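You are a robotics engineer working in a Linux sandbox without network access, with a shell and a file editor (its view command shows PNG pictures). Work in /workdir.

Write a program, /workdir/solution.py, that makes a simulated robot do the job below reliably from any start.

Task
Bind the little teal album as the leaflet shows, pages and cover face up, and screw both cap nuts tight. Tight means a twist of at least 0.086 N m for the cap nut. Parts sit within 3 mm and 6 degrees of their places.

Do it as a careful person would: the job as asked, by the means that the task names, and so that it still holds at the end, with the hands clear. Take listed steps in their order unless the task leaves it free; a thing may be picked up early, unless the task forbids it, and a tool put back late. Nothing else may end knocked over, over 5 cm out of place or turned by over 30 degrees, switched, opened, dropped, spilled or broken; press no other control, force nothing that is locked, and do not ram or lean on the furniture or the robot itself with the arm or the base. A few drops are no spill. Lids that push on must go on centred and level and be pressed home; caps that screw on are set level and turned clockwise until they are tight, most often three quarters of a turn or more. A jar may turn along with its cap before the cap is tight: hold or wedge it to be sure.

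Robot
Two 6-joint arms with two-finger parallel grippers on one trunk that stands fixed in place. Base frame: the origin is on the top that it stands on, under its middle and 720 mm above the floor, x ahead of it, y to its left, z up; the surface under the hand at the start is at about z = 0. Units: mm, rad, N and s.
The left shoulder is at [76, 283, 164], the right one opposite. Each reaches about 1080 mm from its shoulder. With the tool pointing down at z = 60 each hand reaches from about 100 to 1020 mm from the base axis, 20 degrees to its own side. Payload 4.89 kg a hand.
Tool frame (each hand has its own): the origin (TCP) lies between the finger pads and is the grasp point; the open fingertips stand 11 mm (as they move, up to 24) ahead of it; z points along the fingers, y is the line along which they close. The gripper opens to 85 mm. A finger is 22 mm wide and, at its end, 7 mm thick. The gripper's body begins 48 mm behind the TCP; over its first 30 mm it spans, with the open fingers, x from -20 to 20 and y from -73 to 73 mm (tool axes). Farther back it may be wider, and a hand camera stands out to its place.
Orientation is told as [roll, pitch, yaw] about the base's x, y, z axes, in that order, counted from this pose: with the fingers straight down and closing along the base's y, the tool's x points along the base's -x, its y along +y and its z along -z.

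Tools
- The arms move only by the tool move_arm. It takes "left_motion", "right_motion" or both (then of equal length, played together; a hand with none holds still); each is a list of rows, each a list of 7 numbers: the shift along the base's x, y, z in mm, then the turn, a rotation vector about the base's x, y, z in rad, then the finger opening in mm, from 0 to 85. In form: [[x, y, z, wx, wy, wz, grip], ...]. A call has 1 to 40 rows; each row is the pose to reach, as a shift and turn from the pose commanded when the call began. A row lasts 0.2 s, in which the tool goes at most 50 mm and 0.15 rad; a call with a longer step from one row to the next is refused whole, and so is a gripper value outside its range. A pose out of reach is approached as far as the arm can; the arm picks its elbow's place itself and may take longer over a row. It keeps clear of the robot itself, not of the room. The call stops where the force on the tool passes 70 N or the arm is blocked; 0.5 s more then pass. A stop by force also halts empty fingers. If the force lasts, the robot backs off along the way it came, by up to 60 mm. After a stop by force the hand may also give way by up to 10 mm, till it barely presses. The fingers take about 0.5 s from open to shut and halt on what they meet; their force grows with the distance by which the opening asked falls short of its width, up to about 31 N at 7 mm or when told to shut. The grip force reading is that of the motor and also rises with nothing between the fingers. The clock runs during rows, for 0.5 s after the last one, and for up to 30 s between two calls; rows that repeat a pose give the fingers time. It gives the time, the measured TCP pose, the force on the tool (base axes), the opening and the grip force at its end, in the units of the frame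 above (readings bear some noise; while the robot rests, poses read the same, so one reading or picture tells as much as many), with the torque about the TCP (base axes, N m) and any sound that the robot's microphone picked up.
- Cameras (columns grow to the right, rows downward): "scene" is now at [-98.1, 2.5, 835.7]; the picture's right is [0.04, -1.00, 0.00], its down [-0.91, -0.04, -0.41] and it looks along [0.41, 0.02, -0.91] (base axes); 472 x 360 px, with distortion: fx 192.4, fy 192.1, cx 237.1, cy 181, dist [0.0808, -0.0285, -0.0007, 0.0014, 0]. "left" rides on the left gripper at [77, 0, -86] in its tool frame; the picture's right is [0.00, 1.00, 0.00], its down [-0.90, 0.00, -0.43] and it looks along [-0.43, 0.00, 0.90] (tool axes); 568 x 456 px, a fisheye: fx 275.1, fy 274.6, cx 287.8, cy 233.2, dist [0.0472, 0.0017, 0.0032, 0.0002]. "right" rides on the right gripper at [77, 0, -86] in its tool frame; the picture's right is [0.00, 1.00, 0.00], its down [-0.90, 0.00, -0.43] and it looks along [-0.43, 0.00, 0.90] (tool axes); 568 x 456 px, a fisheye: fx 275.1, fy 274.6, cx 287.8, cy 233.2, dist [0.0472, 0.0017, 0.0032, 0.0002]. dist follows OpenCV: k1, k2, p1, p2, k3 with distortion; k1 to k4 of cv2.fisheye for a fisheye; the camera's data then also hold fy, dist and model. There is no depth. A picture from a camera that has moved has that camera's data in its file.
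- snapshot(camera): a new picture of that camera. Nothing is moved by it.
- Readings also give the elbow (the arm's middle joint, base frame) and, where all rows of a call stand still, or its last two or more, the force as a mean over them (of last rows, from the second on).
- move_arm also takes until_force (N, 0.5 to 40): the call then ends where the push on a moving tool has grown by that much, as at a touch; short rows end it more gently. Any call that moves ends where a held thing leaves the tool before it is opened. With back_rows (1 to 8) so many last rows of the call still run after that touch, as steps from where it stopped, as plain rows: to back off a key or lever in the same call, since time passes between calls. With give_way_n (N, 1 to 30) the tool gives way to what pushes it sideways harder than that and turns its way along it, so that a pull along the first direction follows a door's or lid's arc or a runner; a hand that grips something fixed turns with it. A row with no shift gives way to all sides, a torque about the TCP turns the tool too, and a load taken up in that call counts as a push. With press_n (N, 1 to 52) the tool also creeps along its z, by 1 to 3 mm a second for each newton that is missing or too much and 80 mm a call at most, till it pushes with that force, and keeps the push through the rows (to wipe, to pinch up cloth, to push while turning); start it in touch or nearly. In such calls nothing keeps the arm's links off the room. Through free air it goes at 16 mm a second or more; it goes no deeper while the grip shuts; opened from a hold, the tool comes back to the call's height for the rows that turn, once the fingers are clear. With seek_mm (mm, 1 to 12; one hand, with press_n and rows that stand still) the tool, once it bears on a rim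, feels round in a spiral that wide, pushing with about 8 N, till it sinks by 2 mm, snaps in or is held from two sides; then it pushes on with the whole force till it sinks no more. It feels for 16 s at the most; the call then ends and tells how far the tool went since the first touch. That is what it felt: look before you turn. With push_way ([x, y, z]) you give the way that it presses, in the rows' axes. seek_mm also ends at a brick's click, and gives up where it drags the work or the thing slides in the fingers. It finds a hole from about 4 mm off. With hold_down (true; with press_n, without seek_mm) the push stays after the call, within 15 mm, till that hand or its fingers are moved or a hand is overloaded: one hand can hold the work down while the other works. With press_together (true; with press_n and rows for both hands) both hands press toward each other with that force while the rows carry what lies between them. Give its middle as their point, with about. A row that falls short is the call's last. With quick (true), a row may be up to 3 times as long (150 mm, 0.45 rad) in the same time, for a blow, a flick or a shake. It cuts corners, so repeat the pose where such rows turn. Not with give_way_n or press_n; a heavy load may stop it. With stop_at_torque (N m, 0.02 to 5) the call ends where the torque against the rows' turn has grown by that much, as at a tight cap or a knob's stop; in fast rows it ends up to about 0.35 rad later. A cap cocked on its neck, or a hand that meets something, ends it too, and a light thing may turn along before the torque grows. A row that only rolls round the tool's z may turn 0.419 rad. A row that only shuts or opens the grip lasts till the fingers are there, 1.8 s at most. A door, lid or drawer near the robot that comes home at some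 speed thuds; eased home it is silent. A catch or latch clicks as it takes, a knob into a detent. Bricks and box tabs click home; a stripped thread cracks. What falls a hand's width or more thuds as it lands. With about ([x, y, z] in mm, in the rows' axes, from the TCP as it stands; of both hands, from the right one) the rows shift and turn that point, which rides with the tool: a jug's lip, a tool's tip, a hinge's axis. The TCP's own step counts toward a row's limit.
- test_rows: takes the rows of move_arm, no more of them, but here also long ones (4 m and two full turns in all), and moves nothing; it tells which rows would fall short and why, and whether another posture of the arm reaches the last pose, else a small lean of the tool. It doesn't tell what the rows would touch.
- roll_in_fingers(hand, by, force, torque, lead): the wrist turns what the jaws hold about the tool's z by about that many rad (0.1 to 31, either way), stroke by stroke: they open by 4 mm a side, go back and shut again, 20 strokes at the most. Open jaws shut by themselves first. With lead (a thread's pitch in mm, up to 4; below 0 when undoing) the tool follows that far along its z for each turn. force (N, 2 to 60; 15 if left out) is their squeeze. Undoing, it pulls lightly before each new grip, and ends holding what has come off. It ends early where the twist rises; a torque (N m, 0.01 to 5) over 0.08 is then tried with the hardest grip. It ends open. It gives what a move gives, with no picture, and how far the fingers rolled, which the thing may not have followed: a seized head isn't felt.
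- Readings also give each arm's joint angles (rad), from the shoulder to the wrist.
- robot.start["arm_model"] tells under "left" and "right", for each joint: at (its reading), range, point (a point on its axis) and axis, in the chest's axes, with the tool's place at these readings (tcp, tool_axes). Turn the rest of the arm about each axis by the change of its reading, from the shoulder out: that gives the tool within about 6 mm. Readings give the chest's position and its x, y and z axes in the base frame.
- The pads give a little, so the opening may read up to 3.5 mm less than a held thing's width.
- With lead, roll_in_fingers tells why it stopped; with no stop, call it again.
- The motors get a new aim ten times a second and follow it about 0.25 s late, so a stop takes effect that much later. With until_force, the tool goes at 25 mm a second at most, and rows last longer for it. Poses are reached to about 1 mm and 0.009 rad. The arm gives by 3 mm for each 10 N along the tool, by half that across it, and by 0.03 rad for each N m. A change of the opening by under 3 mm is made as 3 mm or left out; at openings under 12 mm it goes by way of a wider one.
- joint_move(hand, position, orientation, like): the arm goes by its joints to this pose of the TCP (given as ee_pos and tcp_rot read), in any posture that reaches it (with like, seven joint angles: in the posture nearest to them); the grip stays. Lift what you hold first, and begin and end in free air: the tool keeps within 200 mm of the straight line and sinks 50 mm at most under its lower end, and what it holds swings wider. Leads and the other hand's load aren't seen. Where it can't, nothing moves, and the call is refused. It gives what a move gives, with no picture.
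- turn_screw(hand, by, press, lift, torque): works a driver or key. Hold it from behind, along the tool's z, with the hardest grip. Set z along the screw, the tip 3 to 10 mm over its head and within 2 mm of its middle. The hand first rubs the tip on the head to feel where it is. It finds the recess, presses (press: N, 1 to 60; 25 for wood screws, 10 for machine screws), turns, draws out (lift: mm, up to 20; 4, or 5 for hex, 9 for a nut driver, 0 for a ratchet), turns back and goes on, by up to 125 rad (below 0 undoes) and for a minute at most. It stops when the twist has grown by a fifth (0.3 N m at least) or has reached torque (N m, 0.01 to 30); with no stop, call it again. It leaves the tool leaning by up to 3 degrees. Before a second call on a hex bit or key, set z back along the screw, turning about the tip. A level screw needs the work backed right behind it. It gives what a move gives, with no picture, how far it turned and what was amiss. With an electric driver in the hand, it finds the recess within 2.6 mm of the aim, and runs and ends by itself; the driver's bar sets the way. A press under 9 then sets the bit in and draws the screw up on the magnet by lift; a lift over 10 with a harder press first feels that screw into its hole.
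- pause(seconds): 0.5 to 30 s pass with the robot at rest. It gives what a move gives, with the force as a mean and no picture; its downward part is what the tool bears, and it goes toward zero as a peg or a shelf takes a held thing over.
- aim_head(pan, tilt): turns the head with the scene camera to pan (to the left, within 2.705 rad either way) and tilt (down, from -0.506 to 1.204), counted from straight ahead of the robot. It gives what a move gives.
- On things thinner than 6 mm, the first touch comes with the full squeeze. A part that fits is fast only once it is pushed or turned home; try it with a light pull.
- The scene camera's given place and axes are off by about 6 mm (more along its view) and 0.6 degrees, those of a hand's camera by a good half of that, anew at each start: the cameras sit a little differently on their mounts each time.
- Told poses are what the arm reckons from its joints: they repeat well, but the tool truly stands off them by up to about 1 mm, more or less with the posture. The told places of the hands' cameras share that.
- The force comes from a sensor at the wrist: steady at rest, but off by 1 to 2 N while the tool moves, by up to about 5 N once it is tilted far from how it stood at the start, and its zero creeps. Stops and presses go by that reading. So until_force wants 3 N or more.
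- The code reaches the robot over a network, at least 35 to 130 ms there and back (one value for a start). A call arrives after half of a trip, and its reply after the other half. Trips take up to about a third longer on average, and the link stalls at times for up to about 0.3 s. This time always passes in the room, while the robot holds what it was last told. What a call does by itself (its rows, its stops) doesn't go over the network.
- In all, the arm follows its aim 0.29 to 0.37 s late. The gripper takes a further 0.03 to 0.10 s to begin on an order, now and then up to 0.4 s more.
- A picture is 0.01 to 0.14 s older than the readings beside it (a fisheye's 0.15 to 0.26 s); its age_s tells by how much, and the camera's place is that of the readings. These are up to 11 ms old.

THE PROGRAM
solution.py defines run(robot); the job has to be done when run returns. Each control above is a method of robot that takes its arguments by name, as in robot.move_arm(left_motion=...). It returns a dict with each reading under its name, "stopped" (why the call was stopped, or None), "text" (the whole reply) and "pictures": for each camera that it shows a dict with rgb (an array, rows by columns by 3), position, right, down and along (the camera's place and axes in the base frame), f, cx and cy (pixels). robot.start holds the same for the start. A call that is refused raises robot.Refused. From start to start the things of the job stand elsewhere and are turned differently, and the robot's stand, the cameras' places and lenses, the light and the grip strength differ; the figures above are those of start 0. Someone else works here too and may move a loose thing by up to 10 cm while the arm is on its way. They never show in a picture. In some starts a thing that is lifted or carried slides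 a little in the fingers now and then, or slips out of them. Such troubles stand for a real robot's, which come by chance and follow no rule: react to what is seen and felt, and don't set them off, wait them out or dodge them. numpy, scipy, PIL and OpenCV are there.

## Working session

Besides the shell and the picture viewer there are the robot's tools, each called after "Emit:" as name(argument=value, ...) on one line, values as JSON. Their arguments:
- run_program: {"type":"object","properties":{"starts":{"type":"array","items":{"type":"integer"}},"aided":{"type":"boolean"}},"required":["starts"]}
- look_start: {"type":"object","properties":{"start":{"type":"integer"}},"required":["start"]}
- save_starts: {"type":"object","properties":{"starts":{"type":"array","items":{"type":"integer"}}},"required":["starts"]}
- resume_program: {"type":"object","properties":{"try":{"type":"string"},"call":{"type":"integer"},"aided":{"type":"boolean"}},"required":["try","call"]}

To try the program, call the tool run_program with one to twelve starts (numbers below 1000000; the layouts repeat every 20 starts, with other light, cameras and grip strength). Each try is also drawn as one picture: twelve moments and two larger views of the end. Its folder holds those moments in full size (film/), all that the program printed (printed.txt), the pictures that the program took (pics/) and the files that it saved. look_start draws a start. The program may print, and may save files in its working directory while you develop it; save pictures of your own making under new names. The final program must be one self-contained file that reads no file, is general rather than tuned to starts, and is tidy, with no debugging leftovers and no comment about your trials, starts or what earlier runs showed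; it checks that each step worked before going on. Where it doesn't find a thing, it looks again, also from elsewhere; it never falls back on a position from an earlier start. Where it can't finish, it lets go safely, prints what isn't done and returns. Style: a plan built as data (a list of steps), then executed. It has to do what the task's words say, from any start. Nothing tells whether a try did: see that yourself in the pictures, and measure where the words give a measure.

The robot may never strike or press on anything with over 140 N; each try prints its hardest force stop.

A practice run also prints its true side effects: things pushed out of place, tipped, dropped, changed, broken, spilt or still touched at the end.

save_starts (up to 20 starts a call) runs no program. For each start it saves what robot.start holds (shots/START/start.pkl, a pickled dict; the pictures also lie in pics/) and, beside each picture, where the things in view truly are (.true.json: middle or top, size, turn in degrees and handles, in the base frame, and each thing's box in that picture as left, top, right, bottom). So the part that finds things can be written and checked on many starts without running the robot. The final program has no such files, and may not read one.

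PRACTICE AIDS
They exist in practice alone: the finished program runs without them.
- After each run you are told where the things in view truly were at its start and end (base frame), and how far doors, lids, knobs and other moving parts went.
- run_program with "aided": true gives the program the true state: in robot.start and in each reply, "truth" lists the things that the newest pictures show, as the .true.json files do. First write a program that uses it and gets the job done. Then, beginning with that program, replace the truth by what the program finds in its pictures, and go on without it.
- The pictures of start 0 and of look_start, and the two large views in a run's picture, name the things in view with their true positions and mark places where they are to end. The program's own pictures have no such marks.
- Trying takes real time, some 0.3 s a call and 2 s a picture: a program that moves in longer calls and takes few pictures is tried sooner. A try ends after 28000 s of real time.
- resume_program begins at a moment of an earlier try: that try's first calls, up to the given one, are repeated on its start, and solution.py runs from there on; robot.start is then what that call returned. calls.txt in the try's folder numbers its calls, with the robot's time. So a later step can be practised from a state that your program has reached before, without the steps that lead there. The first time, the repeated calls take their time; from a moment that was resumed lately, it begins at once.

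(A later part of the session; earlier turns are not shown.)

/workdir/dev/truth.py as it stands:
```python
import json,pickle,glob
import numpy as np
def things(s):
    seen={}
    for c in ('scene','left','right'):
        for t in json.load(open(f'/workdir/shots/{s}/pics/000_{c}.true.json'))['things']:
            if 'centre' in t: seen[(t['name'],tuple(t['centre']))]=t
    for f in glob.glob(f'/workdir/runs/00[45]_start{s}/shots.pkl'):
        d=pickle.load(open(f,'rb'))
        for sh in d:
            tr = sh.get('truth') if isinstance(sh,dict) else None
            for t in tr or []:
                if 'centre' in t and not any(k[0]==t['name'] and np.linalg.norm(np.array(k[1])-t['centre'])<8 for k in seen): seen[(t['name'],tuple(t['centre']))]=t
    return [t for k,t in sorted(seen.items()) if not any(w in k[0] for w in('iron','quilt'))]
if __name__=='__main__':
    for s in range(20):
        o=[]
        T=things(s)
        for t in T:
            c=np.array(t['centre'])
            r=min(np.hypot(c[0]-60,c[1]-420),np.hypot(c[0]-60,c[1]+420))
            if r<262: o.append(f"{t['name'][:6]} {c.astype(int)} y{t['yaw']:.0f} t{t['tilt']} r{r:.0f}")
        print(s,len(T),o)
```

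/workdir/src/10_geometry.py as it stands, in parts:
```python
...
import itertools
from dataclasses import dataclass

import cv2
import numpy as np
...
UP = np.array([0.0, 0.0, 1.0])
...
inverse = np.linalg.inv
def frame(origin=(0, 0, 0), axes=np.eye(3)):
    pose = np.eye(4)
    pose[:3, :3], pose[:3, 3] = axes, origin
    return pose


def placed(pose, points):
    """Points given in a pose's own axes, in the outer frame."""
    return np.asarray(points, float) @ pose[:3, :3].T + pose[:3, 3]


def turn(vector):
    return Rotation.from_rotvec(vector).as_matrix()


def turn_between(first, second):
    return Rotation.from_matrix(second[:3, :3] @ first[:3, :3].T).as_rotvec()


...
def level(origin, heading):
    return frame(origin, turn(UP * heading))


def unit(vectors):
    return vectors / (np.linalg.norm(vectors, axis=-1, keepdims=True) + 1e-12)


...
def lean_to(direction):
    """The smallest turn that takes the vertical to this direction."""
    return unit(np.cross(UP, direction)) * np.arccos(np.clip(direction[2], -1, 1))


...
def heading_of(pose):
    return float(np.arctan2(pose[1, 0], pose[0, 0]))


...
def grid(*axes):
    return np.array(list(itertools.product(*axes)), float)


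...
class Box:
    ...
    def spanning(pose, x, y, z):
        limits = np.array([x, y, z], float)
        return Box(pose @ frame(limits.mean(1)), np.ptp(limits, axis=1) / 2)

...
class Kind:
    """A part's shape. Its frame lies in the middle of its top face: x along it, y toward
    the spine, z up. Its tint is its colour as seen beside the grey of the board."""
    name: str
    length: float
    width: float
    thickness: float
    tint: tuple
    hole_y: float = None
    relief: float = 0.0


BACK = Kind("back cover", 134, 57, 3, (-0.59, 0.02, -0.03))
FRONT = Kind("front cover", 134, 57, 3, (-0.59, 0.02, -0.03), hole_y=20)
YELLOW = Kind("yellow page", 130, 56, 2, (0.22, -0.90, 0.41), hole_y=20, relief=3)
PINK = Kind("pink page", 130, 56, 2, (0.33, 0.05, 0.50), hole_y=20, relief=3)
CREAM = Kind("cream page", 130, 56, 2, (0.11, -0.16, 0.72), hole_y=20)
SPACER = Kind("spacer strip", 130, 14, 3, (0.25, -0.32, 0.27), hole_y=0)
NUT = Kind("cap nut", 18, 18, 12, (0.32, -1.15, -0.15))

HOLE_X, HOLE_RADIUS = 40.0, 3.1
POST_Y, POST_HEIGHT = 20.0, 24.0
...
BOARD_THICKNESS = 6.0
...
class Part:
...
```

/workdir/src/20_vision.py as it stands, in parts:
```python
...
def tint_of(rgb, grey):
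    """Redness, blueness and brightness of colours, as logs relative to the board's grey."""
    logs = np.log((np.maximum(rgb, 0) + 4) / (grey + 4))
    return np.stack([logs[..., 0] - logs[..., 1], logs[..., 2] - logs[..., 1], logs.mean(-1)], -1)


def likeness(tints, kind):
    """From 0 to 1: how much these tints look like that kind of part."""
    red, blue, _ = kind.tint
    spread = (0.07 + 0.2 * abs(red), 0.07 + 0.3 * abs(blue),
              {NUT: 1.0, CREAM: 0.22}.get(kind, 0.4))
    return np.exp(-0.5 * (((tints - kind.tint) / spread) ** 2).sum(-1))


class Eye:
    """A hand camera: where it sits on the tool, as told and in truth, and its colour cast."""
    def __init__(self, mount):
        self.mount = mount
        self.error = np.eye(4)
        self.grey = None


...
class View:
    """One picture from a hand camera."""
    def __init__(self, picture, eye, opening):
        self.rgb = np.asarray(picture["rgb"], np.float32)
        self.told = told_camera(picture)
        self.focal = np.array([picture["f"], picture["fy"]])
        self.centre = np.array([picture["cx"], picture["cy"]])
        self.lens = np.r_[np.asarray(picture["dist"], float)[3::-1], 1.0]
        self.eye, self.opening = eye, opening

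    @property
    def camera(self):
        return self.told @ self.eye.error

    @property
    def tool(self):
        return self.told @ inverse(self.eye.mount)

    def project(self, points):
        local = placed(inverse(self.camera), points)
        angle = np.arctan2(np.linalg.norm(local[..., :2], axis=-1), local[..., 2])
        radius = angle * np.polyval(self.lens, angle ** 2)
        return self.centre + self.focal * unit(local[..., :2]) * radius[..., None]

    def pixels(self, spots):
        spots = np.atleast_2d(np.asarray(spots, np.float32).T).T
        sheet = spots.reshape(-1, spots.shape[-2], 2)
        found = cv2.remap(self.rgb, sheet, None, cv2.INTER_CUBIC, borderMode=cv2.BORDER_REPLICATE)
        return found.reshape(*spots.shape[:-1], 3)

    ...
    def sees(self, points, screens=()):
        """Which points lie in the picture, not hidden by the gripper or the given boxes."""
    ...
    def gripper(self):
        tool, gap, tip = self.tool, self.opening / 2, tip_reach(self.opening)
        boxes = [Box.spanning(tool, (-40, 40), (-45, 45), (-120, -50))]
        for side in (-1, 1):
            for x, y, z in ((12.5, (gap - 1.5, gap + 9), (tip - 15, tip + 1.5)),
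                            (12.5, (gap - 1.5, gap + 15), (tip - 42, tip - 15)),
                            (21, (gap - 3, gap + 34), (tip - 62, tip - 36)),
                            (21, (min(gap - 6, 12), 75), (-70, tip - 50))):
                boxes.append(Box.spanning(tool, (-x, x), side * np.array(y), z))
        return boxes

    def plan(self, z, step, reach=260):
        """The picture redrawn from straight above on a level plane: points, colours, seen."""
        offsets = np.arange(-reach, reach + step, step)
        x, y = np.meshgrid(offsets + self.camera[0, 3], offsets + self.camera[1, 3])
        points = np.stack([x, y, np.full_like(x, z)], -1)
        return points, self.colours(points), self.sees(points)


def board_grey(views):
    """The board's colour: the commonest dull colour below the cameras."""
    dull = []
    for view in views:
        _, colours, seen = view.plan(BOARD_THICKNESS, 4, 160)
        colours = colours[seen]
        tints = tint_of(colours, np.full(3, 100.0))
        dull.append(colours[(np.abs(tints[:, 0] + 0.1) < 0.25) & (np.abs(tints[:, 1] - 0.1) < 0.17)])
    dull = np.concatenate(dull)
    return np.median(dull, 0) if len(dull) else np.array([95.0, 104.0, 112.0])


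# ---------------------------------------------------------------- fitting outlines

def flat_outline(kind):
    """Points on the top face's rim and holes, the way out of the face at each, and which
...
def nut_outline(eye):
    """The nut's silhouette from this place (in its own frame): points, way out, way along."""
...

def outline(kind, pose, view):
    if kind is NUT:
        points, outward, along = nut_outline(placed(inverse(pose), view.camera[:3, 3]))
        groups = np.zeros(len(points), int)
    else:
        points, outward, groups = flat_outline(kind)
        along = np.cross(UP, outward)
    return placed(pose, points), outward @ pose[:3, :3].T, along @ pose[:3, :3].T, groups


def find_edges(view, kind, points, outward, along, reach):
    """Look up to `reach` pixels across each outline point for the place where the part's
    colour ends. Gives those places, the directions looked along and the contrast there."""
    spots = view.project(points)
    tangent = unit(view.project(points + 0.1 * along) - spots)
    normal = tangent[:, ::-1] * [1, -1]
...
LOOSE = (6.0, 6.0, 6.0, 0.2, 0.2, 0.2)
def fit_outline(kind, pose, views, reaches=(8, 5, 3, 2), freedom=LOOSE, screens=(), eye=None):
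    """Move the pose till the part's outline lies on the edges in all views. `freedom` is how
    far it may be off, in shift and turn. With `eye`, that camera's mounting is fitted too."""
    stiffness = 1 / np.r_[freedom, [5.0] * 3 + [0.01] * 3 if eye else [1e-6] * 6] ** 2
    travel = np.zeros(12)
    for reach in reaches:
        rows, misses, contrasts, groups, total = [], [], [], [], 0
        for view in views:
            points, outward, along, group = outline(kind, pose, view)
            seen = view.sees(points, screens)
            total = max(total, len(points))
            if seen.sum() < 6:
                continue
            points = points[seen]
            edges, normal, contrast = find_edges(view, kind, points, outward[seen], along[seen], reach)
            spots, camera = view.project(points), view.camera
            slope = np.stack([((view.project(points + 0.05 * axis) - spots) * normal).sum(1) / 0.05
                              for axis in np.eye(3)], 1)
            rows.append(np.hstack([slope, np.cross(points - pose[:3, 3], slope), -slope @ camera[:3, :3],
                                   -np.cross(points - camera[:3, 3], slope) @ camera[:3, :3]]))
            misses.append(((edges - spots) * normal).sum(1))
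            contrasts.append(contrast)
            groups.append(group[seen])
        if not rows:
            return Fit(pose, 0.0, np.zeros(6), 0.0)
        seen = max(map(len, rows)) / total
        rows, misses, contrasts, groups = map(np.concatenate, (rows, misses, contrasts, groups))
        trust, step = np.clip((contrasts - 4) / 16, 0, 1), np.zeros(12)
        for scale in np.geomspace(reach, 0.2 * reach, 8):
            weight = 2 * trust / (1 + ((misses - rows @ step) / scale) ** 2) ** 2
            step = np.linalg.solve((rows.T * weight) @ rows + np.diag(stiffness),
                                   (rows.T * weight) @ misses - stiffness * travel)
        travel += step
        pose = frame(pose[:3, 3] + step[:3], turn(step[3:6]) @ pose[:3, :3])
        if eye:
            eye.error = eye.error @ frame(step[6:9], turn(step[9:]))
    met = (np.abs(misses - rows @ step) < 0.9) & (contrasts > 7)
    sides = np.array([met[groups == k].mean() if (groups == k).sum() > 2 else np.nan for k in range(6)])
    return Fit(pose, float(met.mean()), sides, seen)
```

```bash
cd /workdir && cat > dev/off.py <<'EOF'
"""offline helpers"""
import pickle, glob, sys, time, types
import numpy as np, cv2
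src = ''.join(open(f).read() for f in sorted(glob.glob('/workdir/src/*.py')))
mod = types.ModuleType('sol'); sys.modules['sol'] = mod
exec(compile(src, 'sol', 'exec'), mod.__dict__)
globals().update({k: v for k, v in mod.__dict__.items() if not k.startswith('__')})
np.set_printoptions(precision=2, suppress=True, linewidth=200)
def mkview(d, eye):
    v = View.__new__(View); v.__dict__.update(d); v.rgb = v.rgb.astype(np.float32); v.eye = eye
    return v
def load(f):
    d = pickle.load(open(f, 'rb'))
    for n in ('left', 'right'):
        eye = Eye(d[n]['mount']); d[n]['eye'] = eye
        for k in ('survey', 'cal'): d[n][k] = [mkview(x, eye) for x in d[n][k]]
        eye.grey = board_grey(d[n]['survey'])
    return d
def draw(view, parts=(), scale=1, hide=False, crop=None, screens=()):
    im = np.clip(view.rgb, 0, 255).astype(np.uint8)[..., ::-1].copy()
    im = cv2.resize(im, None, fx=scale, fy=scale, interpolation=cv2.INTER_CUBIC)
    allp = []
    for kind, pose in parts:
        p = outline(kind, pose, view)[0]; s = view.sees(p, screens)
        for q, ok in zip((view.project(p) + 0.5) * scale - 0.5, s):
            if abs(q).max() < 1e4: cv2.circle(im, tuple(int(x * 16) for x in q), 12, (0, 0, 255) if ok else (255, 0, 0), -1, cv2.LINE_AA, 4); allp.append(q)
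    if hide:
        for b in view.gripper():
            c = placed(b.pose, grid((-1, 1), (-1, 1), (-1, 1)) * b.half)
            for i in range(8):
                for j in range(i):
                    if bin(i ^ j).count('1') == 1:
                        q = view.project(np.linspace(c[i], c[j], 12)) * scale
                        cv2.polylines(im, [q.astype(np.int32)], False, (0, 255, 0), 1)
    if crop and allp:
        c = np.median(allp, 0).astype(int); w, h = crop
        x0 = int(np.clip(c[0] - w // 2, 0, im.shape[1] - w)); y0 = int(np.clip(c[1] - h // 2, 0, im.shape[0] - h))
        im = im[y0:y0 + h, x0:x0 + w]
    return im[::-1, ::-1] if False else im
def sheet(ims, cols, out):
    H = max(i.shape[0] for i in ims); W = max(i.shape[1] for i in ims)
    M = np.zeros(((len(ims) + cols - 1) // cols * H, cols * W, 3), np.uint8)
    for k, i in enumerate(ims): M[k // cols * H:k // cols * H + i.shape[0], k % cols * W:k % cols * W + i.shape[1]] = i
    cv2.imwrite(out, M)
def desc(p): return f"{p[:3,3]} hd {np.degrees(heading_of(p)):.2f} lean {np.degrees(lean_to(p[:3,2]))[:2]}"
EOF
cat > dev/t1.py <<'EOF'
from off import *
d = load('/workdir/runs/010_start0/data.pkl')
ims=[]
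for n in ('left','right'):
    D=d[n]; eye=D['eye']; print(n, eye.grey)
    pose=level((251,-14,D['touch']), -np.pi/2)
    t=time.time()
    f=fit_outline(BACK,pose,D['cal'],(16,10,6),freedom=(6,6,0.01,1e-4,1e-4,0.1),eye=eye)
    print(desc(f.pose), f.support, f.sides, eye.error[:3,3], np.degrees(turn_between(np.eye(4),eye.error)), time.time()-t)
    f=fit_outline(BACK,f.pose,D['cal'],(4,3,2,2),freedom=(6,6,0.01,1e-4,1e-4,0.1),eye=eye)
    print(desc(f.pose), f.support, f.sides, eye.error[:3,3], np.degrees(turn_between(np.eye(4),eye.error)))
    for v in D['cal']:
        g=fit_outline(BACK,f.pose,[v],(3,2),freedom=(6,6,0.01,1e-4,1e-4,0.1)); print('   ',desc(g.pose),round(g.support,2),round(g.seen,2))
        if n=='left': ims.append(draw(v,[(BACK,f.pose)],hide=True))
sheet(ims,3,'/workdir/pics/a.png')
EOF
cd dev && python3 t1.py
```

```text
left [108.16 115.67 122.15]
[250.56 -14.61   9.3 ] hd -89.96 lean [-0.  0.] 0.8460144927536232 [0.91 0.85 0.82 0.73  nan  nan] [ 0.4  -0.44 -1.4 ] [ 0.19  0.12 -0.07] 0.06462287902832031
[250.58 -14.63   9.3 ] hd -89.94 lean [-0.  0.] 0.8532608695652174 [0.9  0.86 0.82 0.76  nan  nan] [ 0.4  -0.62 -1.49] [ 0.12  0.12 -0.12]
    [250.4  -14.49   9.3 ] hd -89.55 lean [-0.  0.] 0.78 1.0
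    [250.58 -14.27   9.3 ] hd -89.94 lean [-0.  0.] 0.92 1.0
    [250.7  -14.69   9.3 ] hd -90.09 lean [-0.  0.] 0.89 1.0
    [250.54 -14.65   9.3 ] hd -90.11 lean [-0.  0.] 0.85 1.0
    [250.68 -14.62   9.3 ] hd -89.97 lean [-0.  0.] 0.8 1.0
    [250.62 -14.83   9.3 ] hd -89.82 lean [-0.  0.] 0.83 1.0
right [ 91.49  96.54 103.85]
[250.15 -15.2    9.3 ] hd -89.97 lean [-0. -0.] 0.8170289855072463 [0.83 0.82 0.77 0.82  nan  nan] [-4.04  0.63 -2.17] [ 0.06 -0.04 -0.17] 0.06557965278625488
[250.14 -15.17   9.3 ] hd -89.94 lean [-0. -0.] 0.8242753623188406 [0.86 0.83 0.79 0.75  nan  nan] [-4.27  0.44 -2.27] [-0.02  0.05 -0.2 ]
    [249.88 -15.05   9.3 ] hd -89.66 lean [-0. -0.] 0.8 1.0
    [250.13 -14.98   9.3 ] hd -90.00 lean [ 0. -0.] 0.95 1.0
    [250.41 -15.19   9.3 ] hd -89.88 lean [-0. -0.] 0.83 1.0
    [250.07 -15.29   9.3 ] hd -89.99 lean [-0. -0.] 0.86 1.0
    [250.53 -15.15   9.3 ] hd -89.81 lean [-0. -0.] 0.87 1.0
    [250.13 -15.4    9.3 ] hd -89.93 lean [-0. -0.] 0.83 1.0
```

View /workdir/pics/a.png

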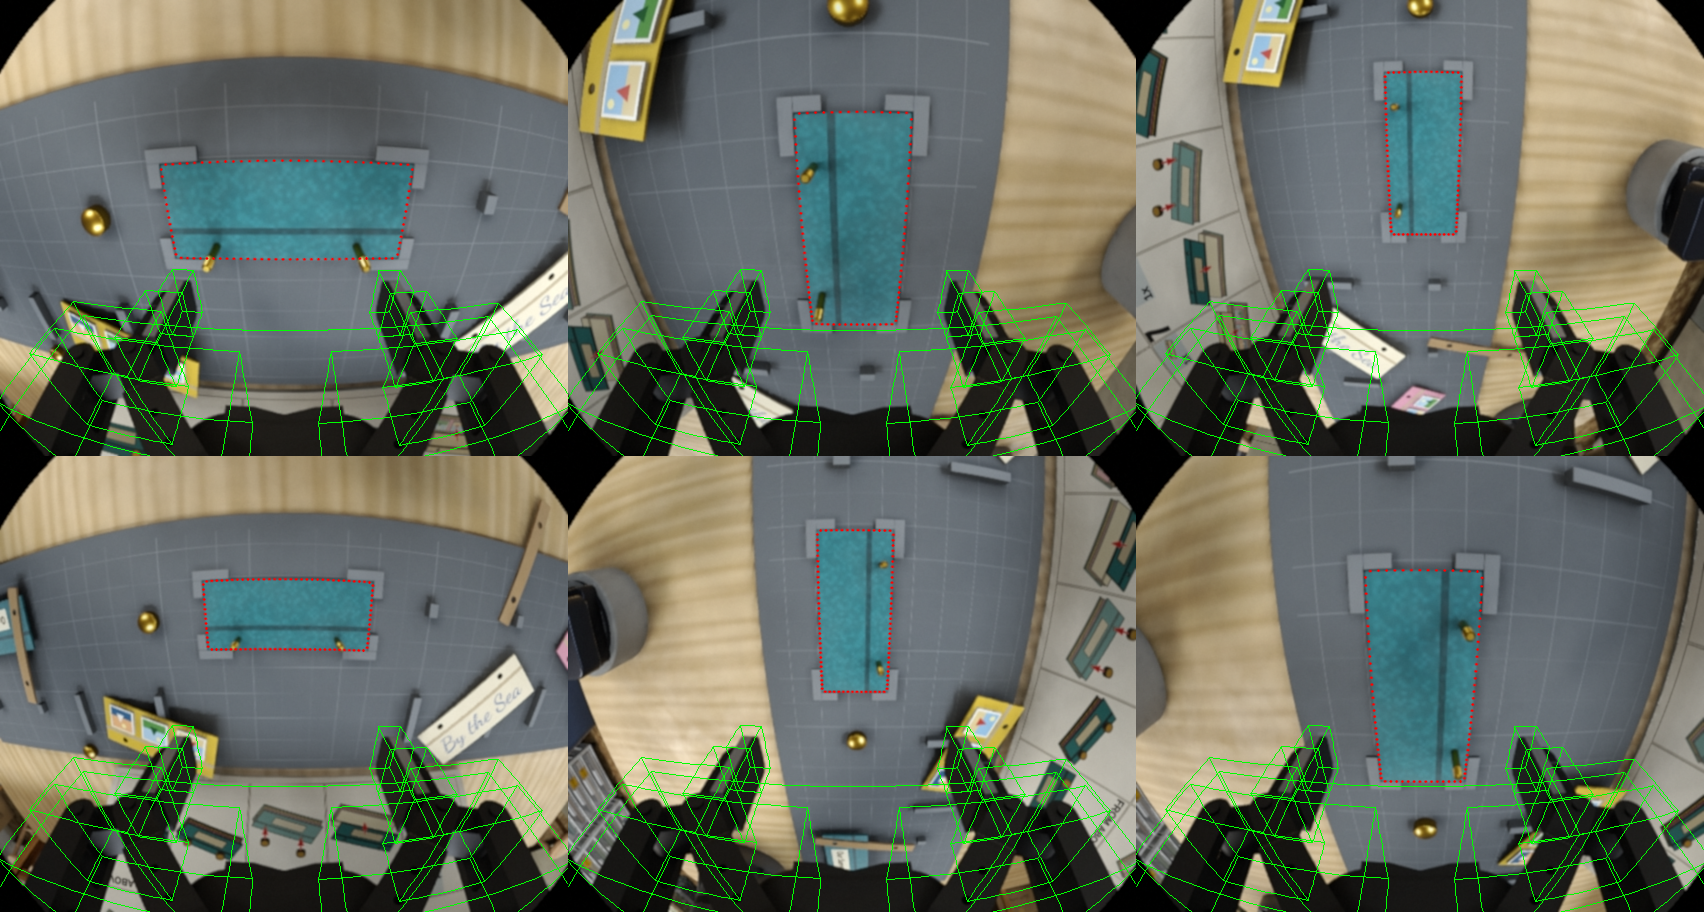

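```bash
cd /workdir/dev && cat > t2.py <<'EOF'
from off import *
d = load('/workdir/runs/010_start0/data.pkl')
ims=[]
for n in ('left','right'):
    D=d[n]; eye=D['eye']
    V=[D['cal'][i] for i in (1,2,4,5)]
    pose=level((251,-14,D['touch']), -np.pi/2)
    f=fit_outline(BACK,pose,V,(16,10,6,4,3,2,2),freedom=(6,6,0.01,1e-4,1e-4,0.1),eye=eye)
    print(n,desc(f.pose), f.support, f.sides, eye.error[:3,3], np.degrees(turn_between(np.eye(4),eye.error)))
    for v in D['cal']:
        g=fit_outline(BACK,f.pose,[v],(3,2),freedom=(6,6,0.01,1e-4,1e-4,0.1)); print('   ',desc(g.pose),round(g.support,2),round(g.seen,2))
        p,o,a,gr=outline(BACK,f.pose,v); e,nn,c=find_edges(v,BACK,p,o,a,2)
        m=((e-v.project(p))*nn).sum(1)
        print('        ',[ (np.median(np.array_split(m[gr==k],3)[0]).round(2).item(),np.median(np.array_split(m[gr==k],3)[1]).round(2).item(),np.median(np.array_split(m[gr==k],3)[2]).round(2).item()) for k in range(4)])
        if n=='left': ims.append(draw(v,[(BACK,f.pose)],scale=4,crop=(1100,900)))
sheet(ims[:2],2,'/workdir/pics/a.png')
EOF
python3 t2.py; cat ../runs/010_start0/pics/019_left.json
```

```text
left [250.61 -14.57   9.3 ] hd -90.07 lean [0. 0.] 0.8586956521739131 [0.91 0.88 0.86 0.7   nan  nan] [ 0.68 -1.   -1.3 ] [ 0.08  0.02 -0.01]
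    [250.08 -14.63   9.3 ] hd -89.69 lean [0. 0.] 0.82 1.0
         [(0.63, 1.29, 0.3), (-1.33, -0.74, -0.32), (-0.51, 0.04, 2.09), (-0.37, 0.45, 1.12)]
    [250.6  -14.55   9.3 ] hd -90.10 lean [0. 0.] 0.95 1.0
         [(-0.13, 0.13, -0.07), (0.03, -0.11, -0.23), (-0.03, -0.0, 0.4), (0.06, 0.33, -0.34)]
    [250.72 -14.73   9.3 ] hd -90.31 lean [0. 0.] 0.88 1.0
         [(-0.36, -0.24, -0.51), (0.12, -0.18, -0.34), (0.29, -0.66, 1.19), (-0.17, 0.24, -0.36)]
    [250.38 -14.65   9.3 ] hd -90.25 lean [0. 0.] 0.87 1.0
         [(0.19, 0.18, 0.06), (-0.75, -0.44, -0.51), (-0.4, 0.16, -0.69), (-0.58, 0.2, -0.21)]
    [250.69 -14.5    9.3 ] hd -90.16 lean [0. 0.] 0.78 1.0
         [(-0.37, -0.24, 0.08), (-0.48, 0.08, 0.1), (-0.17, 0.11, -0.02), (-0.22, -0.15, 0.97)]
    [250.6  -14.63   9.3 ] hd -90.02 lean [-0.  0.] 0.82 1.0
         [(0.02, 0.16, 0.23), (-0.46, 0.08, 0.31), (-0.09, -0.41, -0.08), (0.23, -0.07, 1.11)]
right [250.21 -15.2    9.3 ] hd -90.16 lean [0. 0.] 0.8668478260869565 [0.86 0.91 0.88 0.77  nan  nan] [-3.66 -0.07 -2.26] [-0.12 -0.17 -0.06]
    [249.59 -15.11   9.3 ] hd -89.75 lean [ 0. -0.] 0.77 1.0
         [(1.67, 1.16, 0.61), (-1.31, -0.4, -0.07), (-0.19, -0.18, 2.33), (-0.48, 0.38, 0.07)]
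    [250.16 -15.18   9.3 ] hd -90.22 lean [0. 0.] 0.95 1.0
         [(0.03, -0.05, 0.16), (-0.27, -0.06, -0.63), (0.25, 0.26, 0.7), (0.13, 0.08, -0.16)]
    [250.49 -15.25   9.3 ] hd -90.06 lean [0. 0.] 0.83 1.0
         [(-0.23, -0.53, -0.63), (0.09, 0.29, -0.3), (-0.07, -0.03, 0.04), (-0.39, 0.16, -0.52)]
    [250.  -15.4   9.3] hd -90.24 lean [0. 0.] 0.84 1.0
         [(-0.13, 0.29, -0.05), (-0.51, -0.26, -0.56), (-0.94, -0.11, 0.33), (-0.6, 0.32, -0.42)]
    [250.47 -15.11   9.3 ] hd -90.01 lean [0. 0.] 0.87 1.0
         [(-0.64, -0.41, -0.46), (-0.1, 0.12, 0.27), (0.02, 0.04, -0.18), (0.81, -0.31, -0.32)]
    [250.13 -15.21   9.3 ] hd -90.15 lean [0. 0.] 0.84 1.0
         [(0.01, 0.32, 0.07), (-0.27, 0.04, -0.1), (-0.1, 0.05, 0.08), (1.67, 0.44, 0.94)]
{"position": [197.8, -14.3, 145.4], "right": [-0.0, 1.0, -0.0008], "down": [0.9002, 0.0003, 0.4355], "along": [0.4355, -0.0007, -0.9002], "f": 275.1, "cx": 287.8, "cy": 233.2, "fy": 274.6, "dist": [0.0472, 0.0017, 0.0032, 0.0002], "model": "fisheye", "age_s": 0.245}
```

View /workdir/pics/a.png

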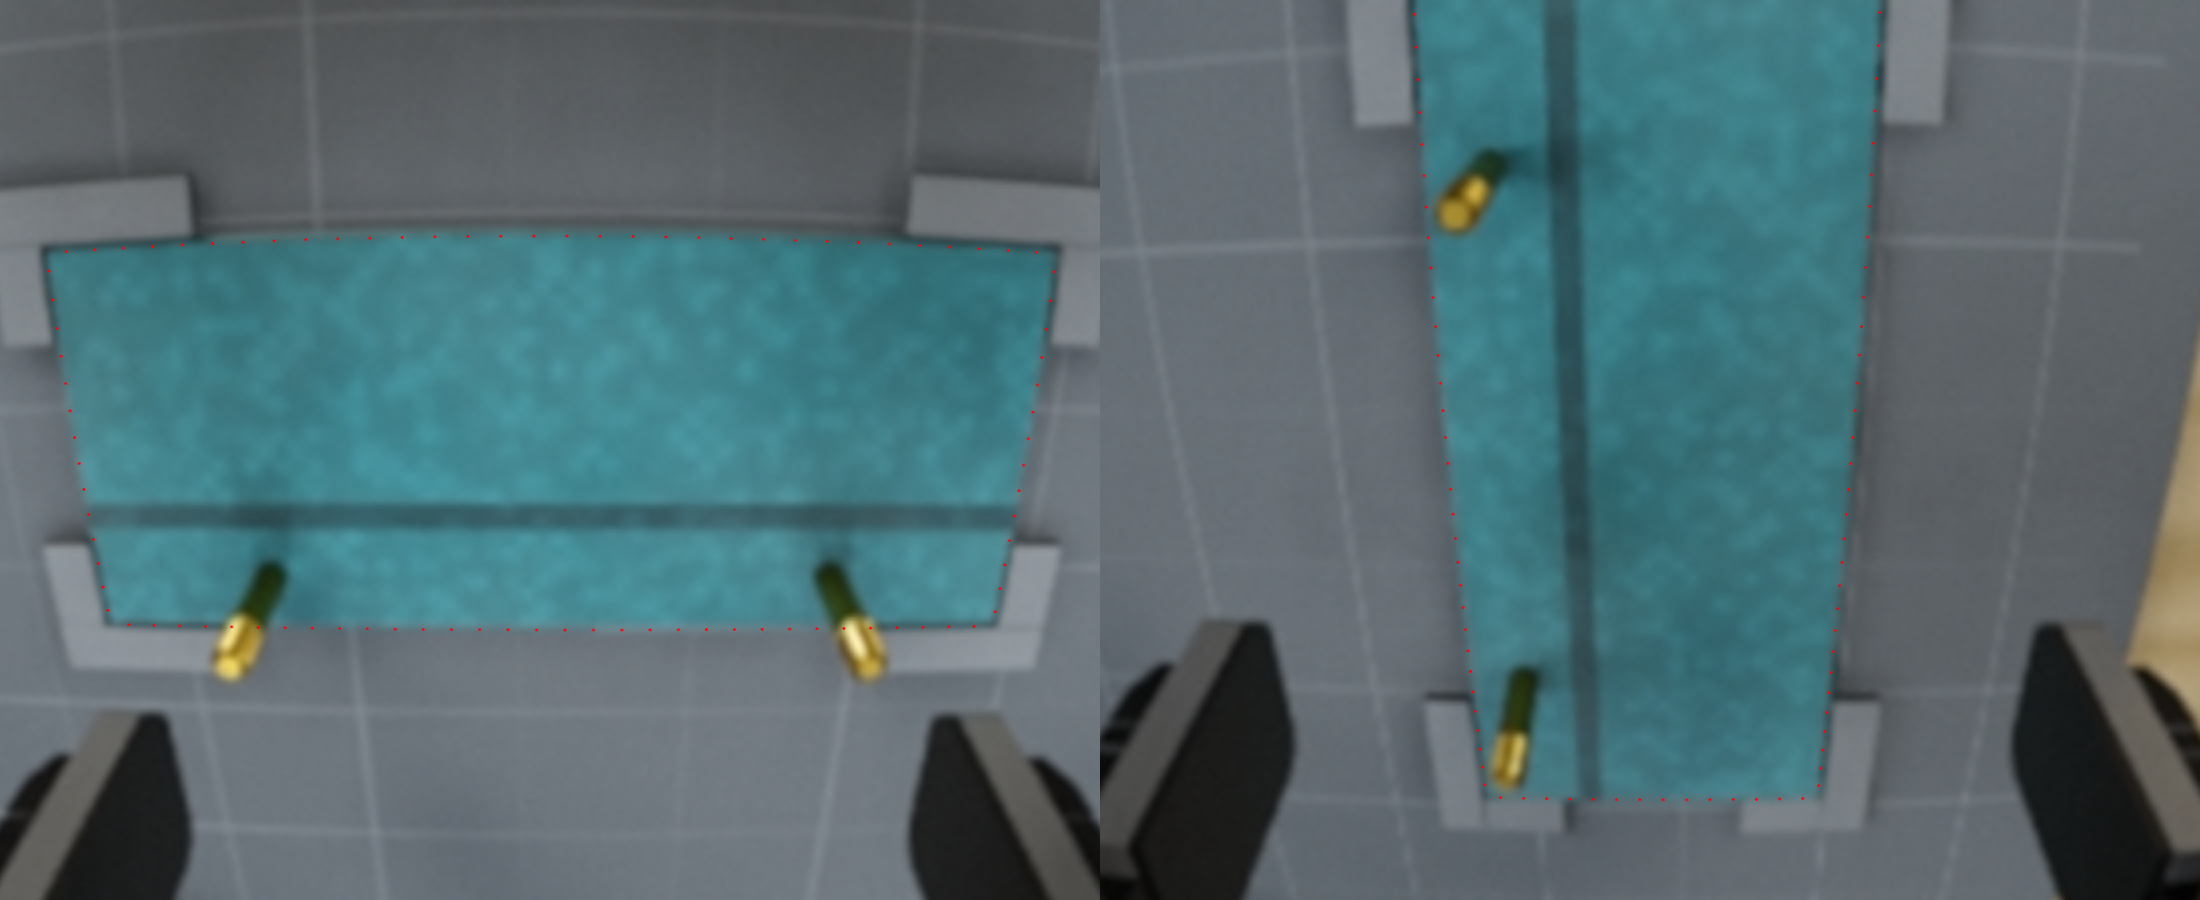

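```bash
cd /workdir && python3 - <<'EOF'
import re
s=open('src/10_geometry.py').read()
s=s.replace('''    the spine, z up. Its tint is its colour as seen beside the grey of the board."""
    name: str
    length: float
    width: float
    thickness: float
    tint: tuple
    hole_y: float = None''','''    the spine, z up. Its tint is its colour as seen beside the grey of the board; `pallor`
    tells how far its edges show by brightness rather than by colour."""
    name: str
    length: float
    width: float
    thickness: float
    tint: tuple
    pallor: float
    hole_y: float = None''')
s=s.replace('(-0.59, 0.02, -0.03))','(-0.59, 0.02, -0.03), 0.1)').replace('(-0.59, 0.02, -0.03), hole_y','(-0.59, 0.02, -0.03), 0.15, hole_y')
s=s.replace('0.41), hole_y','0.41), 0.4, hole_y').replace('0.50), hole_y','0.50), 0.6, hole_y').replace('0.72), hole_y','0.72), 1.0, hole_y').replace('0.27), hole_y','0.27), 0.7, hole_y').replace('(0.32, -1.15, -0.15))','(0.32, -1.15, -0.15), 1.0)')
open('src/10_geometry.py','w').write(s)
s=open('src/20_vision.py').read()
s=s.replace('''boxes = [Box.spanning(tool, (-40, 40), (-45, 45), (-120, -50))]''','''boxes = [Box.spanning(tool, (-22, 22), (-45, 45), (-120, -50))]''')
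s=s.replace('''    if kind is NUT:
        profile = 300 * (profile + 2) / (profile + 2).sum(-1, keepdims=True)
''','''    if kind is NUT:
        profile = 300 * (profile + 2) / (profile + 2).sum(-1, keepdims=True)
    grey = unit(view.eye.grey)
    profile = profile - (1 - kind.pallor) * (profile @ grey)[..., None] * grey
''')
s=s.replace('''def outline(kind, pose, view):
    if kind is NUT:
        points, outward, along = nut_outline(placed(inverse(pose), view.camera[:3, 3]))
        groups = np.zeros(len(points), int)
    else:
        points, outward, groups = flat_outline(kind)
        along = np.cross(UP, outward)
    return placed(pose, points), outward @ pose[:3, :3].T, along @ pose[:3, :3].T, groups
''','''def outline(kind, pose, view):
    """A part's outline in the base frame. Where a side face shows, the edge is blurred:
    `blur` is that face's width in pixels."""
    eye = placed(inverse(pose), view.camera[:3, 3])
    if kind is NUT:
        points, outward, along = nut_outline(eye)
        groups, blur = np.zeros(len(points), int), np.zeros(len(points))
    else:
        points, outward, groups = flat_outline(kind)
        along = np.cross(UP, outward)
        facing = np.maximum(0, ((eye - points) * outward).sum(1))
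        blur = kind.thickness * view.focal[0] * facing / ((eye - points) ** 2).sum(1)
        points = points - UP * (0.3 * kind.thickness * (facing > 0))[:, None]
    return placed(pose, points), outward @ pose[:3, :3].T, along @ pose[:3, :3].T, groups, blur
''')
s=s.replace('''        rows, misses, contrasts, groups, total = [], [], [], [], 0
        for view in views:
            points, outward, along, group = outline(kind, pose, view)''','''        rows, misses, contrasts, groups, blurs, total = [], [], [], [], [], 0
        for view in views:
            points, outward, along, group, blur = outline(kind, pose, view)''')
s=s.replace('''            groups.append(group[seen])
''','''            groups.append(group[seen])
            blurs.append(blur[seen])
''')
s=s.replace('''        rows, misses, contrasts, groups = map(np.concatenate, (rows, misses, contrasts, groups))
        trust, step = np.clip((contrasts - 4) / 16, 0, 1), np.zeros(12)
        for scale in np.geomspace(reach, 0.2 * reach, 8):
            weight = 2 * trust / (1 + ((misses - rows @ step) / scale) ** 2) ** 2
''','''        rows, misses, contrasts, groups, blurs = map(np.concatenate, (rows, misses, contrasts, groups, blurs))
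        trust, step = np.clip((contrasts - 4) / 16, 0, 1) / (1 + blurs ** 2), np.zeros(12)
        for scale in np.geomspace(reach, 0.25 * reach, 8):
            weight = 2 * trust / (1 + ((misses - rows @ step) / (scale + 0.3 * blurs)) ** 2) ** 2
''')
s=s.replace("met = (np.abs(misses - rows @ step) < 0.9) & (contrasts > 7)","met = (np.abs(misses - rows @ step) < 0.9 + 0.4 * blurs) & (contrasts > 7)")
open('src/20_vision.py','w').write(s)
EOF
cd dev && sed -i 's/p,o,a,gr=outline/p,o,a,gr,_=outline/' t2.py && python3 t2.py
```

```text
left [250.53 -14.63   9.3 ] hd -90.03 lean [-0.  0.] 0.9456521739130435 [1.   0.94 0.89 0.89  nan  nan] [ 0.72 -0.95 -1.26] [0.03 0.   0.01]
    [250.47 -14.6    9.3 ] hd -90.03 lean [-0.  0.] 0.93 1.0
         [(-0.04, -0.27, -0.0), (-0.23, -0.29, -0.12), (0.43, -0.0, 0.6), (0.05, -0.28, 0.34)]
    [250.46 -14.56   9.3 ] hd -90.04 lean [-0.  0.] 0.91 1.0
         [(0.17, -0.05, 0.22), (0.02, -0.2, 0.23), (0.39, 0.32, 0.64), (0.07, -0.1, -0.34)]
    [250.6  -14.77   9.3 ] hd -90.03 lean [-0.  0.] 0.97 1.0
         [(-0.28, -0.16, -0.19), (0.02, -0.31, 0.14), (-0.29, -0.3, -0.29), (0.01, -0.25, 0.08)]
    [250.46 -14.67   9.3 ] hd -90.05 lean [-0.  0.] 0.92 1.0
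         [(0.01, -0.05, 0.15), (-0.31, -0.06, -0.23), (0.0, -0.06, 0.35), (0.2, 0.03, 0.24)]
    [250.58 -14.63   9.3 ] hd -89.97 lean [-0.  0.] 0.98 1.0
         [(-0.08, -0.14, -0.17), (-0.08, 0.18, 0.05), (0.06, -0.17, 0.31), (0.1, 0.0, 0.02)]
    [250.47 -14.6    9.3 ] hd -90.09 lean [-0.  0.] 0.92 1.0
         [(-0.01, 0.08, 0.25), (-0.04, -0.21, 0.05), (0.24, 0.04, 0.29), (0.24, 0.11, 0.79)]
right [250.12 -15.12   9.3 ] hd -90.19 lean [0. 0.] 0.9483695652173914 [1.   0.95 0.89 0.89  nan  nan] [-3.77 -0.08 -2.06] [-0.16 -0.12 -0.1 ]
    [249.9  -15.22   9.3 ] hd -90.16 lean [0. 0.] 0.93 1.0
         [(0.35, 0.47, 0.42), (-0.75, -0.3, -0.56), (0.43, -0.24, 0.36), (0.29, 0.23, 0.4)]
    [250.01 -15.13   9.3 ] hd -90.24 lean [0. 0.] 0.95 1.0
         [(-0.03, 0.06, 0.21), (-0.15, -0.44, -0.29), (0.28, 0.25, 0.63), (0.31, -0.18, 0.12)]
    [250.32 -15.12   9.3 ] hd -90.16 lean [0. 0.] 0.98 1.0
         [(-0.46, -0.39, -0.36), (-0.01, 0.01, 0.15), (-0.13, -0.03, 0.07), (0.06, -0.15, -0.03)]
    [250.09 -15.36   9.3 ] hd -90.06 lean [0. 0.] 0.92 1.0
         [(0.07, -0.12, -0.06), (-0.37, -0.48, -0.19), (-0.61, -0.29, -0.22), (0.15, 0.26, 0.13)]
    [250.29 -14.99   9.3 ] hd -90.16 lean [0. 0.] 0.97 1.0
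         [(-0.18, -0.28, -0.19), (0.12, 0.18, 0.33), (0.32, -0.34, 0.27), (0.04, -0.09, -0.18)]
    [250.02 -15.21   9.3 ] hd -90.19 lean [0. 0.] 0.92 1.0
         [(0.09, 0.17, 0.24), (-0.11, -0.22, 0.13), (-0.11, -0.29, 0.17), (0.17, -0.04, 0.9)]
```

```bash
cd /workdir && cat > src/30_finding.py <<'EOF'
# ---------------------------------------------------------------- finding parts

PLAN_STEP = 2.0
PLAN_HEIGHT = 13.0


def peaks(scores, spacing, count, floor):
    """Row and column of the highest local maxima."""
    tops = cv2.dilate(scores, np.ones((spacing, spacing), np.uint8))
    found = np.argwhere((scores >= tops) & (scores > floor))
    return [tuple(spot) for spot in found[np.argsort(-scores[tuple(found.T)])][:count]]


def mean_under(image, mask):
    return cv2.filter2D(image, -1, (mask / mask.sum()).astype(np.float32), borderType=cv2.BORDER_CONSTANT)


def patch_hints(kind, points, like):
    """Poses at which a patch of the part's colour and size stands out from what is round it."""
    offsets = np.arange(-42, 43) * PLAN_STEP
    x, y = np.meshgrid(offsets, offsets)
    headings = [0.0] if kind is NUT else np.arange(36) * np.pi / 36
    scores = []
    for heading in headings:
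        cos, sin = np.cos(heading), np.sin(heading)
        beyond = np.maximum(np.abs(x * cos + y * sin) - kind.length / 2, np.abs(y * cos - x * sin) - kind.width / 2)
        if kind is NUT:
            beyond = np.hypot(x, y) - kind.width / 2
        scores.append(mean_under(like, beyond < -1) - 1.2 * mean_under(like, (beyond > 3) & (beyond < 10)))
    best, which = np.max(scores, 0), np.argmax(scores, 0)
    return [Part(kind, level(points[spot], headings[which[spot]]), best[spot])
            for spot in peaks(best, 11, 4, 0.1)]


def hole_hints(points, like, brightness):
    """Poses of a strip between two dark holes: on wood, its colour does not show it."""
    depth = cv2.GaussianBlur(brightness, None, 2.5) - cv2.GaussianBlur(brightness, None, 0.6)
    scores = depth * cv2.GaussianBlur(like, None, 2.0)
    hints = []
    for first, second in itertools.combinations(peaks(scores, 7, 25, 0.015), 2):
        span = points[second] - points[first]
        line = np.linspace(first, second, 24)[3:-3].round().astype(int)
        between = np.percentile(like[tuple(line.T)], 25)
        if abs(np.linalg.norm(span) - 2 * HOLE_X) < 12 and between > 0.3:
            hints.append(Part(SPACER, level(points[first] + span / 2, np.arctan2(span[1], span[0])),
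                              4 * between * min(scores[first], scores[second])))
    return sorted(hints, key=lambda hint: -hint.score)[:3]


def hints_in(view, kind, bounds):
    points, colours, seen = view.plan(PLAN_HEIGHT, PLAN_STEP)
    tints = tint_of(colours, view.grey).astype(np.float32)
    like = (likeness(tints, kind) * seen).astype(np.float32)
    hints = patch_hints(kind, points, like)
    if kind is SPACER:
        hints += hole_hints(points, like, tints[..., 2].copy())
    return [hint for hint in hints if bounds(hint.middle)]


def face_marks(kind):
    """Points of the top face that bear its plain colour, and points that must not."""
    if kind is NUT:
        return grid((-4, 0, 4), (-4, 0, 4), [-1]), np.zeros((0, 3))
    along = (-60, -52, -28, -20, -12, -4, 4, 12, 20, 28, 52, 60)
    if kind is SPACER:
        return grid(along, (-3, 3), [0]), np.zeros((0, 3))
    plain, marks = grid(along, (16, 23), [0]), grid((-HOLE_X, HOLE_X), [POST_Y], [0])
    middle = grid((-24, -12, 0, 12, 24), (-18, -9, 0), [0])
    if kind is BACK:
        return np.vstack([plain, middle]), np.zeros((0, 3))
    if kind is FRONT:
        return plain, np.vstack([marks, marks, middle])
    if kind.relief:
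        return plain, np.vstack([marks, grid((-40, 0, 40), (-16, -2), [kind.relief])])
    return plain, marks


def face_match(kind, pose, views, screens=()):
    """From 0 to 1: how well the face at this pose shows the part's colour and print."""
    plain, marks = (placed(pose, points) for points in face_marks(kind))
    matches = []
    for view in views:
        seen = view.sees(plain, screens)
        if seen.mean() < 0.4:
            continue
        tints = tint_of(view.colours(plain[seen]), view.grey)
        own = np.median(tints, 0)
        spread = (0.4, 0.8, 3.0) if kind is NUT else (0.16, 0.2, 0.35)
        match = np.mean(np.linalg.norm((tints - own) / spread, axis=1) < 1)
        match *= min(1.0, 2 * np.sqrt(likeness(own, kind)))
        shown = marks[view.sees(marks, screens)] if len(marks) else marks
        if len(shown):
            tints = tint_of(view.colours(shown), view.grey)
            match *= 0.3 + 0.7 * np.mean(np.clip(np.linalg.norm((tints - own) / spread, axis=1) - 0.3, 0, 1))
        matches.append(match)
    return float(np.mean(matches)) if matches else 0.0


def nearest_views(pose, views, count=3):
    showing = [view for view in views if view.sees(placed(pose, grid((-8, 8), (-8, 8), [0]))).mean() > 0.6]
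    return sorted(showing, key=lambda view: np.linalg.norm(view.camera[:3, 3] - pose[:3, 3]))[:count]


def measured(kind, pose, views, reaches=(8, 5, 3, 2), freedom=LOOSE, screens=()):
    """The part fitted to the views from this first guess, with a score from 0 to 1."""
    fit = fit_outline(kind, pose, views, reaches, freedom, screens)
    return Part(kind, fit.pose, fit.support * face_match(kind, fit.pose, views, screens) * min(1.0, 2 * fit.seen))


def examined(hint, views):
    """The best of the ways in which the part could lie at this hint."""
    kind, views = hint.kind, nearest_views(hint.pose, views)
    if kind is NUT:
        turns = [(0, 0, 0)]
    elif kind is SPACER:
        turns = [(0, 0, 0), (0, 0.25, 0), (0, -0.25, 0), (0.9, 0, 0), (-0.9, 0, 0)]
    else:
        turns = [(0, 0, 0), (0, 0, np.pi)]
    best = Part(kind, hint.pose)
    for vector in turns:
        part = measured(kind, hint.pose @ frame(axes=turn(vector)), views, (9, 7, 5, 3, 2))
        if part.score > best.score and -3 < part.middle[2] < 45:
            best = part
        if best.score > 0.8:
            break
    return best


def same_place(first, second):
    local = placed(inverse(first.pose), second.middle)
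    return abs(local[0]) < 0.4 * first.kind.length + 5 and abs(local[1]) < 0.5 * first.kind.width + 2 \
        and (first.kind is NUT or abs(first.pose[:3, 0] @ second.pose[:3, 0]) > 0.9)


def find(kind, views, bounds):
    """All parts of that kind in the views, the surest first."""
    hints = sorted((hint for view in views for hint in hints_in(view, kind, bounds)), key=lambda hint: -hint.score)
    found = []
    for hint in hints[:16]:
        if not any(part.score > 0.7 and same_place(part, hint) for part in found):
            found.append(examined(hint, views))
    parts = []
    for part in sorted(found, key=lambda part: -part.score):
        if part.score > 0.1 and not any(same_place(other, part) for other in parts):
            parts.append(part)
    return parts


EOF
python3 - <<'EOF'
s=open('/workdir/src/20_vision.py').read()
s=s.replace('''        self.eye, self.opening = eye, opening

''','''        self.eye, self.opening = eye, opening

    @cached_property
    def grey(self):
        """The board's colour in this picture: the commonest dull colour below the camera."""
        _, colours, seen = self.plan(BOARD_THICKNESS, 4, 160)
        red, blue, bright = tint_of(colours[seen], self.eye.grey).T
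        dull = colours[seen][(np.abs(red) < self.eye.doubt) & (np.abs(blue) < 0.8 * self.eye.doubt) & (np.abs(bright) < 0.6)]
        return np.median(dull, 0) if len(dull) > 200 else self.eye.grey

''')
s=s.replace('''        self.grey = None
''','''        self.grey, self.doubt = np.array([95.0, 105.0, 113.0]), 0.22

    def learn_grey(self, views):
        self.grey, self.doubt = np.median([view.grey for view in views], 0), 0.08
''')
i=s.index('def board_grey'); j=s.index('# ---------------------------------------------------------------- fitting outlines')
s=s[:i]+s[j:]
s=s.replace('view.eye.grey','view.grey')
open('/workdir/src/20_vision.py','w').write(s)
s=open('/workdir/src/10_geometry.py').read()
s=s.replace('from dataclasses import dataclass\n','from dataclasses import dataclass\nfrom functools import cached_property\n')
open('/workdir/src/10_geometry.py','w').write(s)
s=open('/workdir/dev/off.py').read()
s=s.replace("eye.grey = board_grey(d[n]['survey'])","eye.learn_grey(d[n]['survey'])")
open('/workdir/dev/off.py','w').write(s)
EOF
cat > dev/t3.py <<'EOF'
from off import *
from truth import things
NAMES={BACK:'back cover',FRONT:'front cover',YELLOW:'yellow album page',PINK:'pink album page',CREAM:'cream album page',SPACER:'spacer strip',NUT:'cap nut'}
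for s in map(int,sys.argv[1:]):
    d=pickle.load(open(glob.glob(f'/workdir/runs/00[45]_start{s}/shots.pkl')[0],'rb'))
    eyes={n:Eye(frame((77,0,-86),np.array([[0,1,0],[-.9,0,-.435],[-.435,0,.9]]).T)) for n in('left','right')}
    V=[View(x['pic'],eyes[x['cam']],85) for x in d if x['tag']=='survey']
    for e in eyes.values(): e.learn_grey([v for v in V if v.eye is e])
    T=things(s); t0=time.time(); o=[]
    for kind in (BACK,):
        ps=find(kind,V,lambda p:p[0]<520)
        tr=[t for t in T if t['name']==NAMES[kind]]
        o.append(kind.name[:5]+':'+' '.join(f"{p.score:.2f}/{min(np.linalg.norm(p.middle[:2]-t['centre'][:2]) for t in tr):.0f}/{np.degrees(heading_of(p.pose)):.0f}" for p in ps[:3]))
    print(s,len(V),' | '.join(o),f'{time.time()-t0:.1f}s', [e.grey for e in eyes.values()])
EOF
cd dev && python3 t3.py $(seq 0 19)
```

```text
0 6 back :0.68/2/90 0.46/327/-88 2.9s [array([100.5 , 107.39, 114.13], dtype=float32), array([105.86, 111.11, 119.05], dtype=float32)]
1 6 back :0.74/3/-90 0.58/330/-88 2.6s [array([77.49, 86.11, 95.77], dtype=float32), array([ 92.06,  99.68, 109.94], dtype=float32)]
2 6 back :0.61/6/90 0.59/333/-88 2.9s [array([ 84.78,  92.87, 104.78], dtype=float32), array([84.87, 90.7 , 98.07], dtype=float32)]
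3 6 back :0.61/7/-90 0.58/329/-88 3.1s [array([120.99, 137.09, 155.92], dtype=float32), array([114.54, 124.82, 128.79], dtype=float32)]
4 6 back :0.54/4/90 0.53/333/-88 3.1s [array([103.64, 102.58, 106.37], dtype=float32), array([71.5 , 83.42, 94.69], dtype=float32)]
5 6 back :0.60/5/90 0.39/330/92 3.0s [array([80.72, 86.71, 97.42], dtype=float32), array([79.85, 83.76, 92.84], dtype=float32)]
6 6 back :0.62/10/-90 0.52/335/-88 2.9s [array([102.06, 107.53, 117.23], dtype=float32), array([102.52, 100.68, 105.64], dtype=float32)]
7 6 back :0.59/4/90 0.49/332/-88 3.0s [array([124.14, 130.42, 141.63], dtype=float32), array([142.1 , 145.73, 155.07], dtype=float32)]
8 6 back :0.62/6/90 0.48/333/-88 3.1s [array([95.96, 96.33, 97.71], dtype=float32), array([105.63, 105.21, 107.4 ], dtype=float32)]
9 6 back :0.70/4/-90 0.60/330/-88 3.2s [array([85.18, 88.83, 92.89], dtype=float32), array([67.29, 71.67, 75.98], dtype=float32)]
10 6 back :0.63/2/-90 0.59/332/-88 3.0s [array([ 89.37,  95.63, 101.2 ], dtype=float32), array([102.83, 112.48, 122.42], dtype=float32)]
11 6 back :0.50/332/-88 0.48/4/90 2.8s [array([ 99.95, 100.79, 101.1 ], dtype=float32), array([85.57, 93.66, 98.54], dtype=float32)]
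12 6 back :0.62/331/-88 0.61/2/-90 2.8s [array([105.12, 110.25, 113.62], dtype=float32), array([ 90.76,  98.16, 102.89], dtype=float32)]
13 6 back :0.57/3/-91 0.55/332/-88 2.9s [array([101.09, 112.18, 124.07], dtype=float32), array([104.18, 114.86, 121.57], dtype=float32)]
14 6 back :0.50/3/90 0.44/333/-88 3.0s [array([110.19, 124.82, 139.28], dtype=float32), array([105.74, 117.19, 129.84], dtype=float32)]
15 6 back :0.60/5/-90 0.46/336/-88 3.0s [array([ 96.71, 102.48, 111.51], dtype=float32), array([ 90.16,  94.9 , 103.93], dtype=float32)]
16 6 back :0.64/333/-88 0.55/5/-90 0.10/54/179 3.0s [array([ 95.21, 105.65, 116.88], dtype=float32), array([ 94.93, 103.82, 115.58], dtype=float32)]
17 6 back :0.64/3/90 0.33/332/-88 3.0s [array([ 95.4 , 109.  , 123.07], dtype=float32), array([101.56, 108.05, 117.96], dtype=float32)]
18 6 back :0.70/5/90 0.42/335/92 2.9s [array([75.32, 81.21, 87.  ], dtype=float32), array([107.62, 112.19, 118.98], dtype=float32)]
19 6 back :0.77/8/90 0.56/337/-88 2.7s [array([114.81, 117.12, 122.72], dtype=float32), array([104.11, 108.34, 114.09], dtype=float32)]
```

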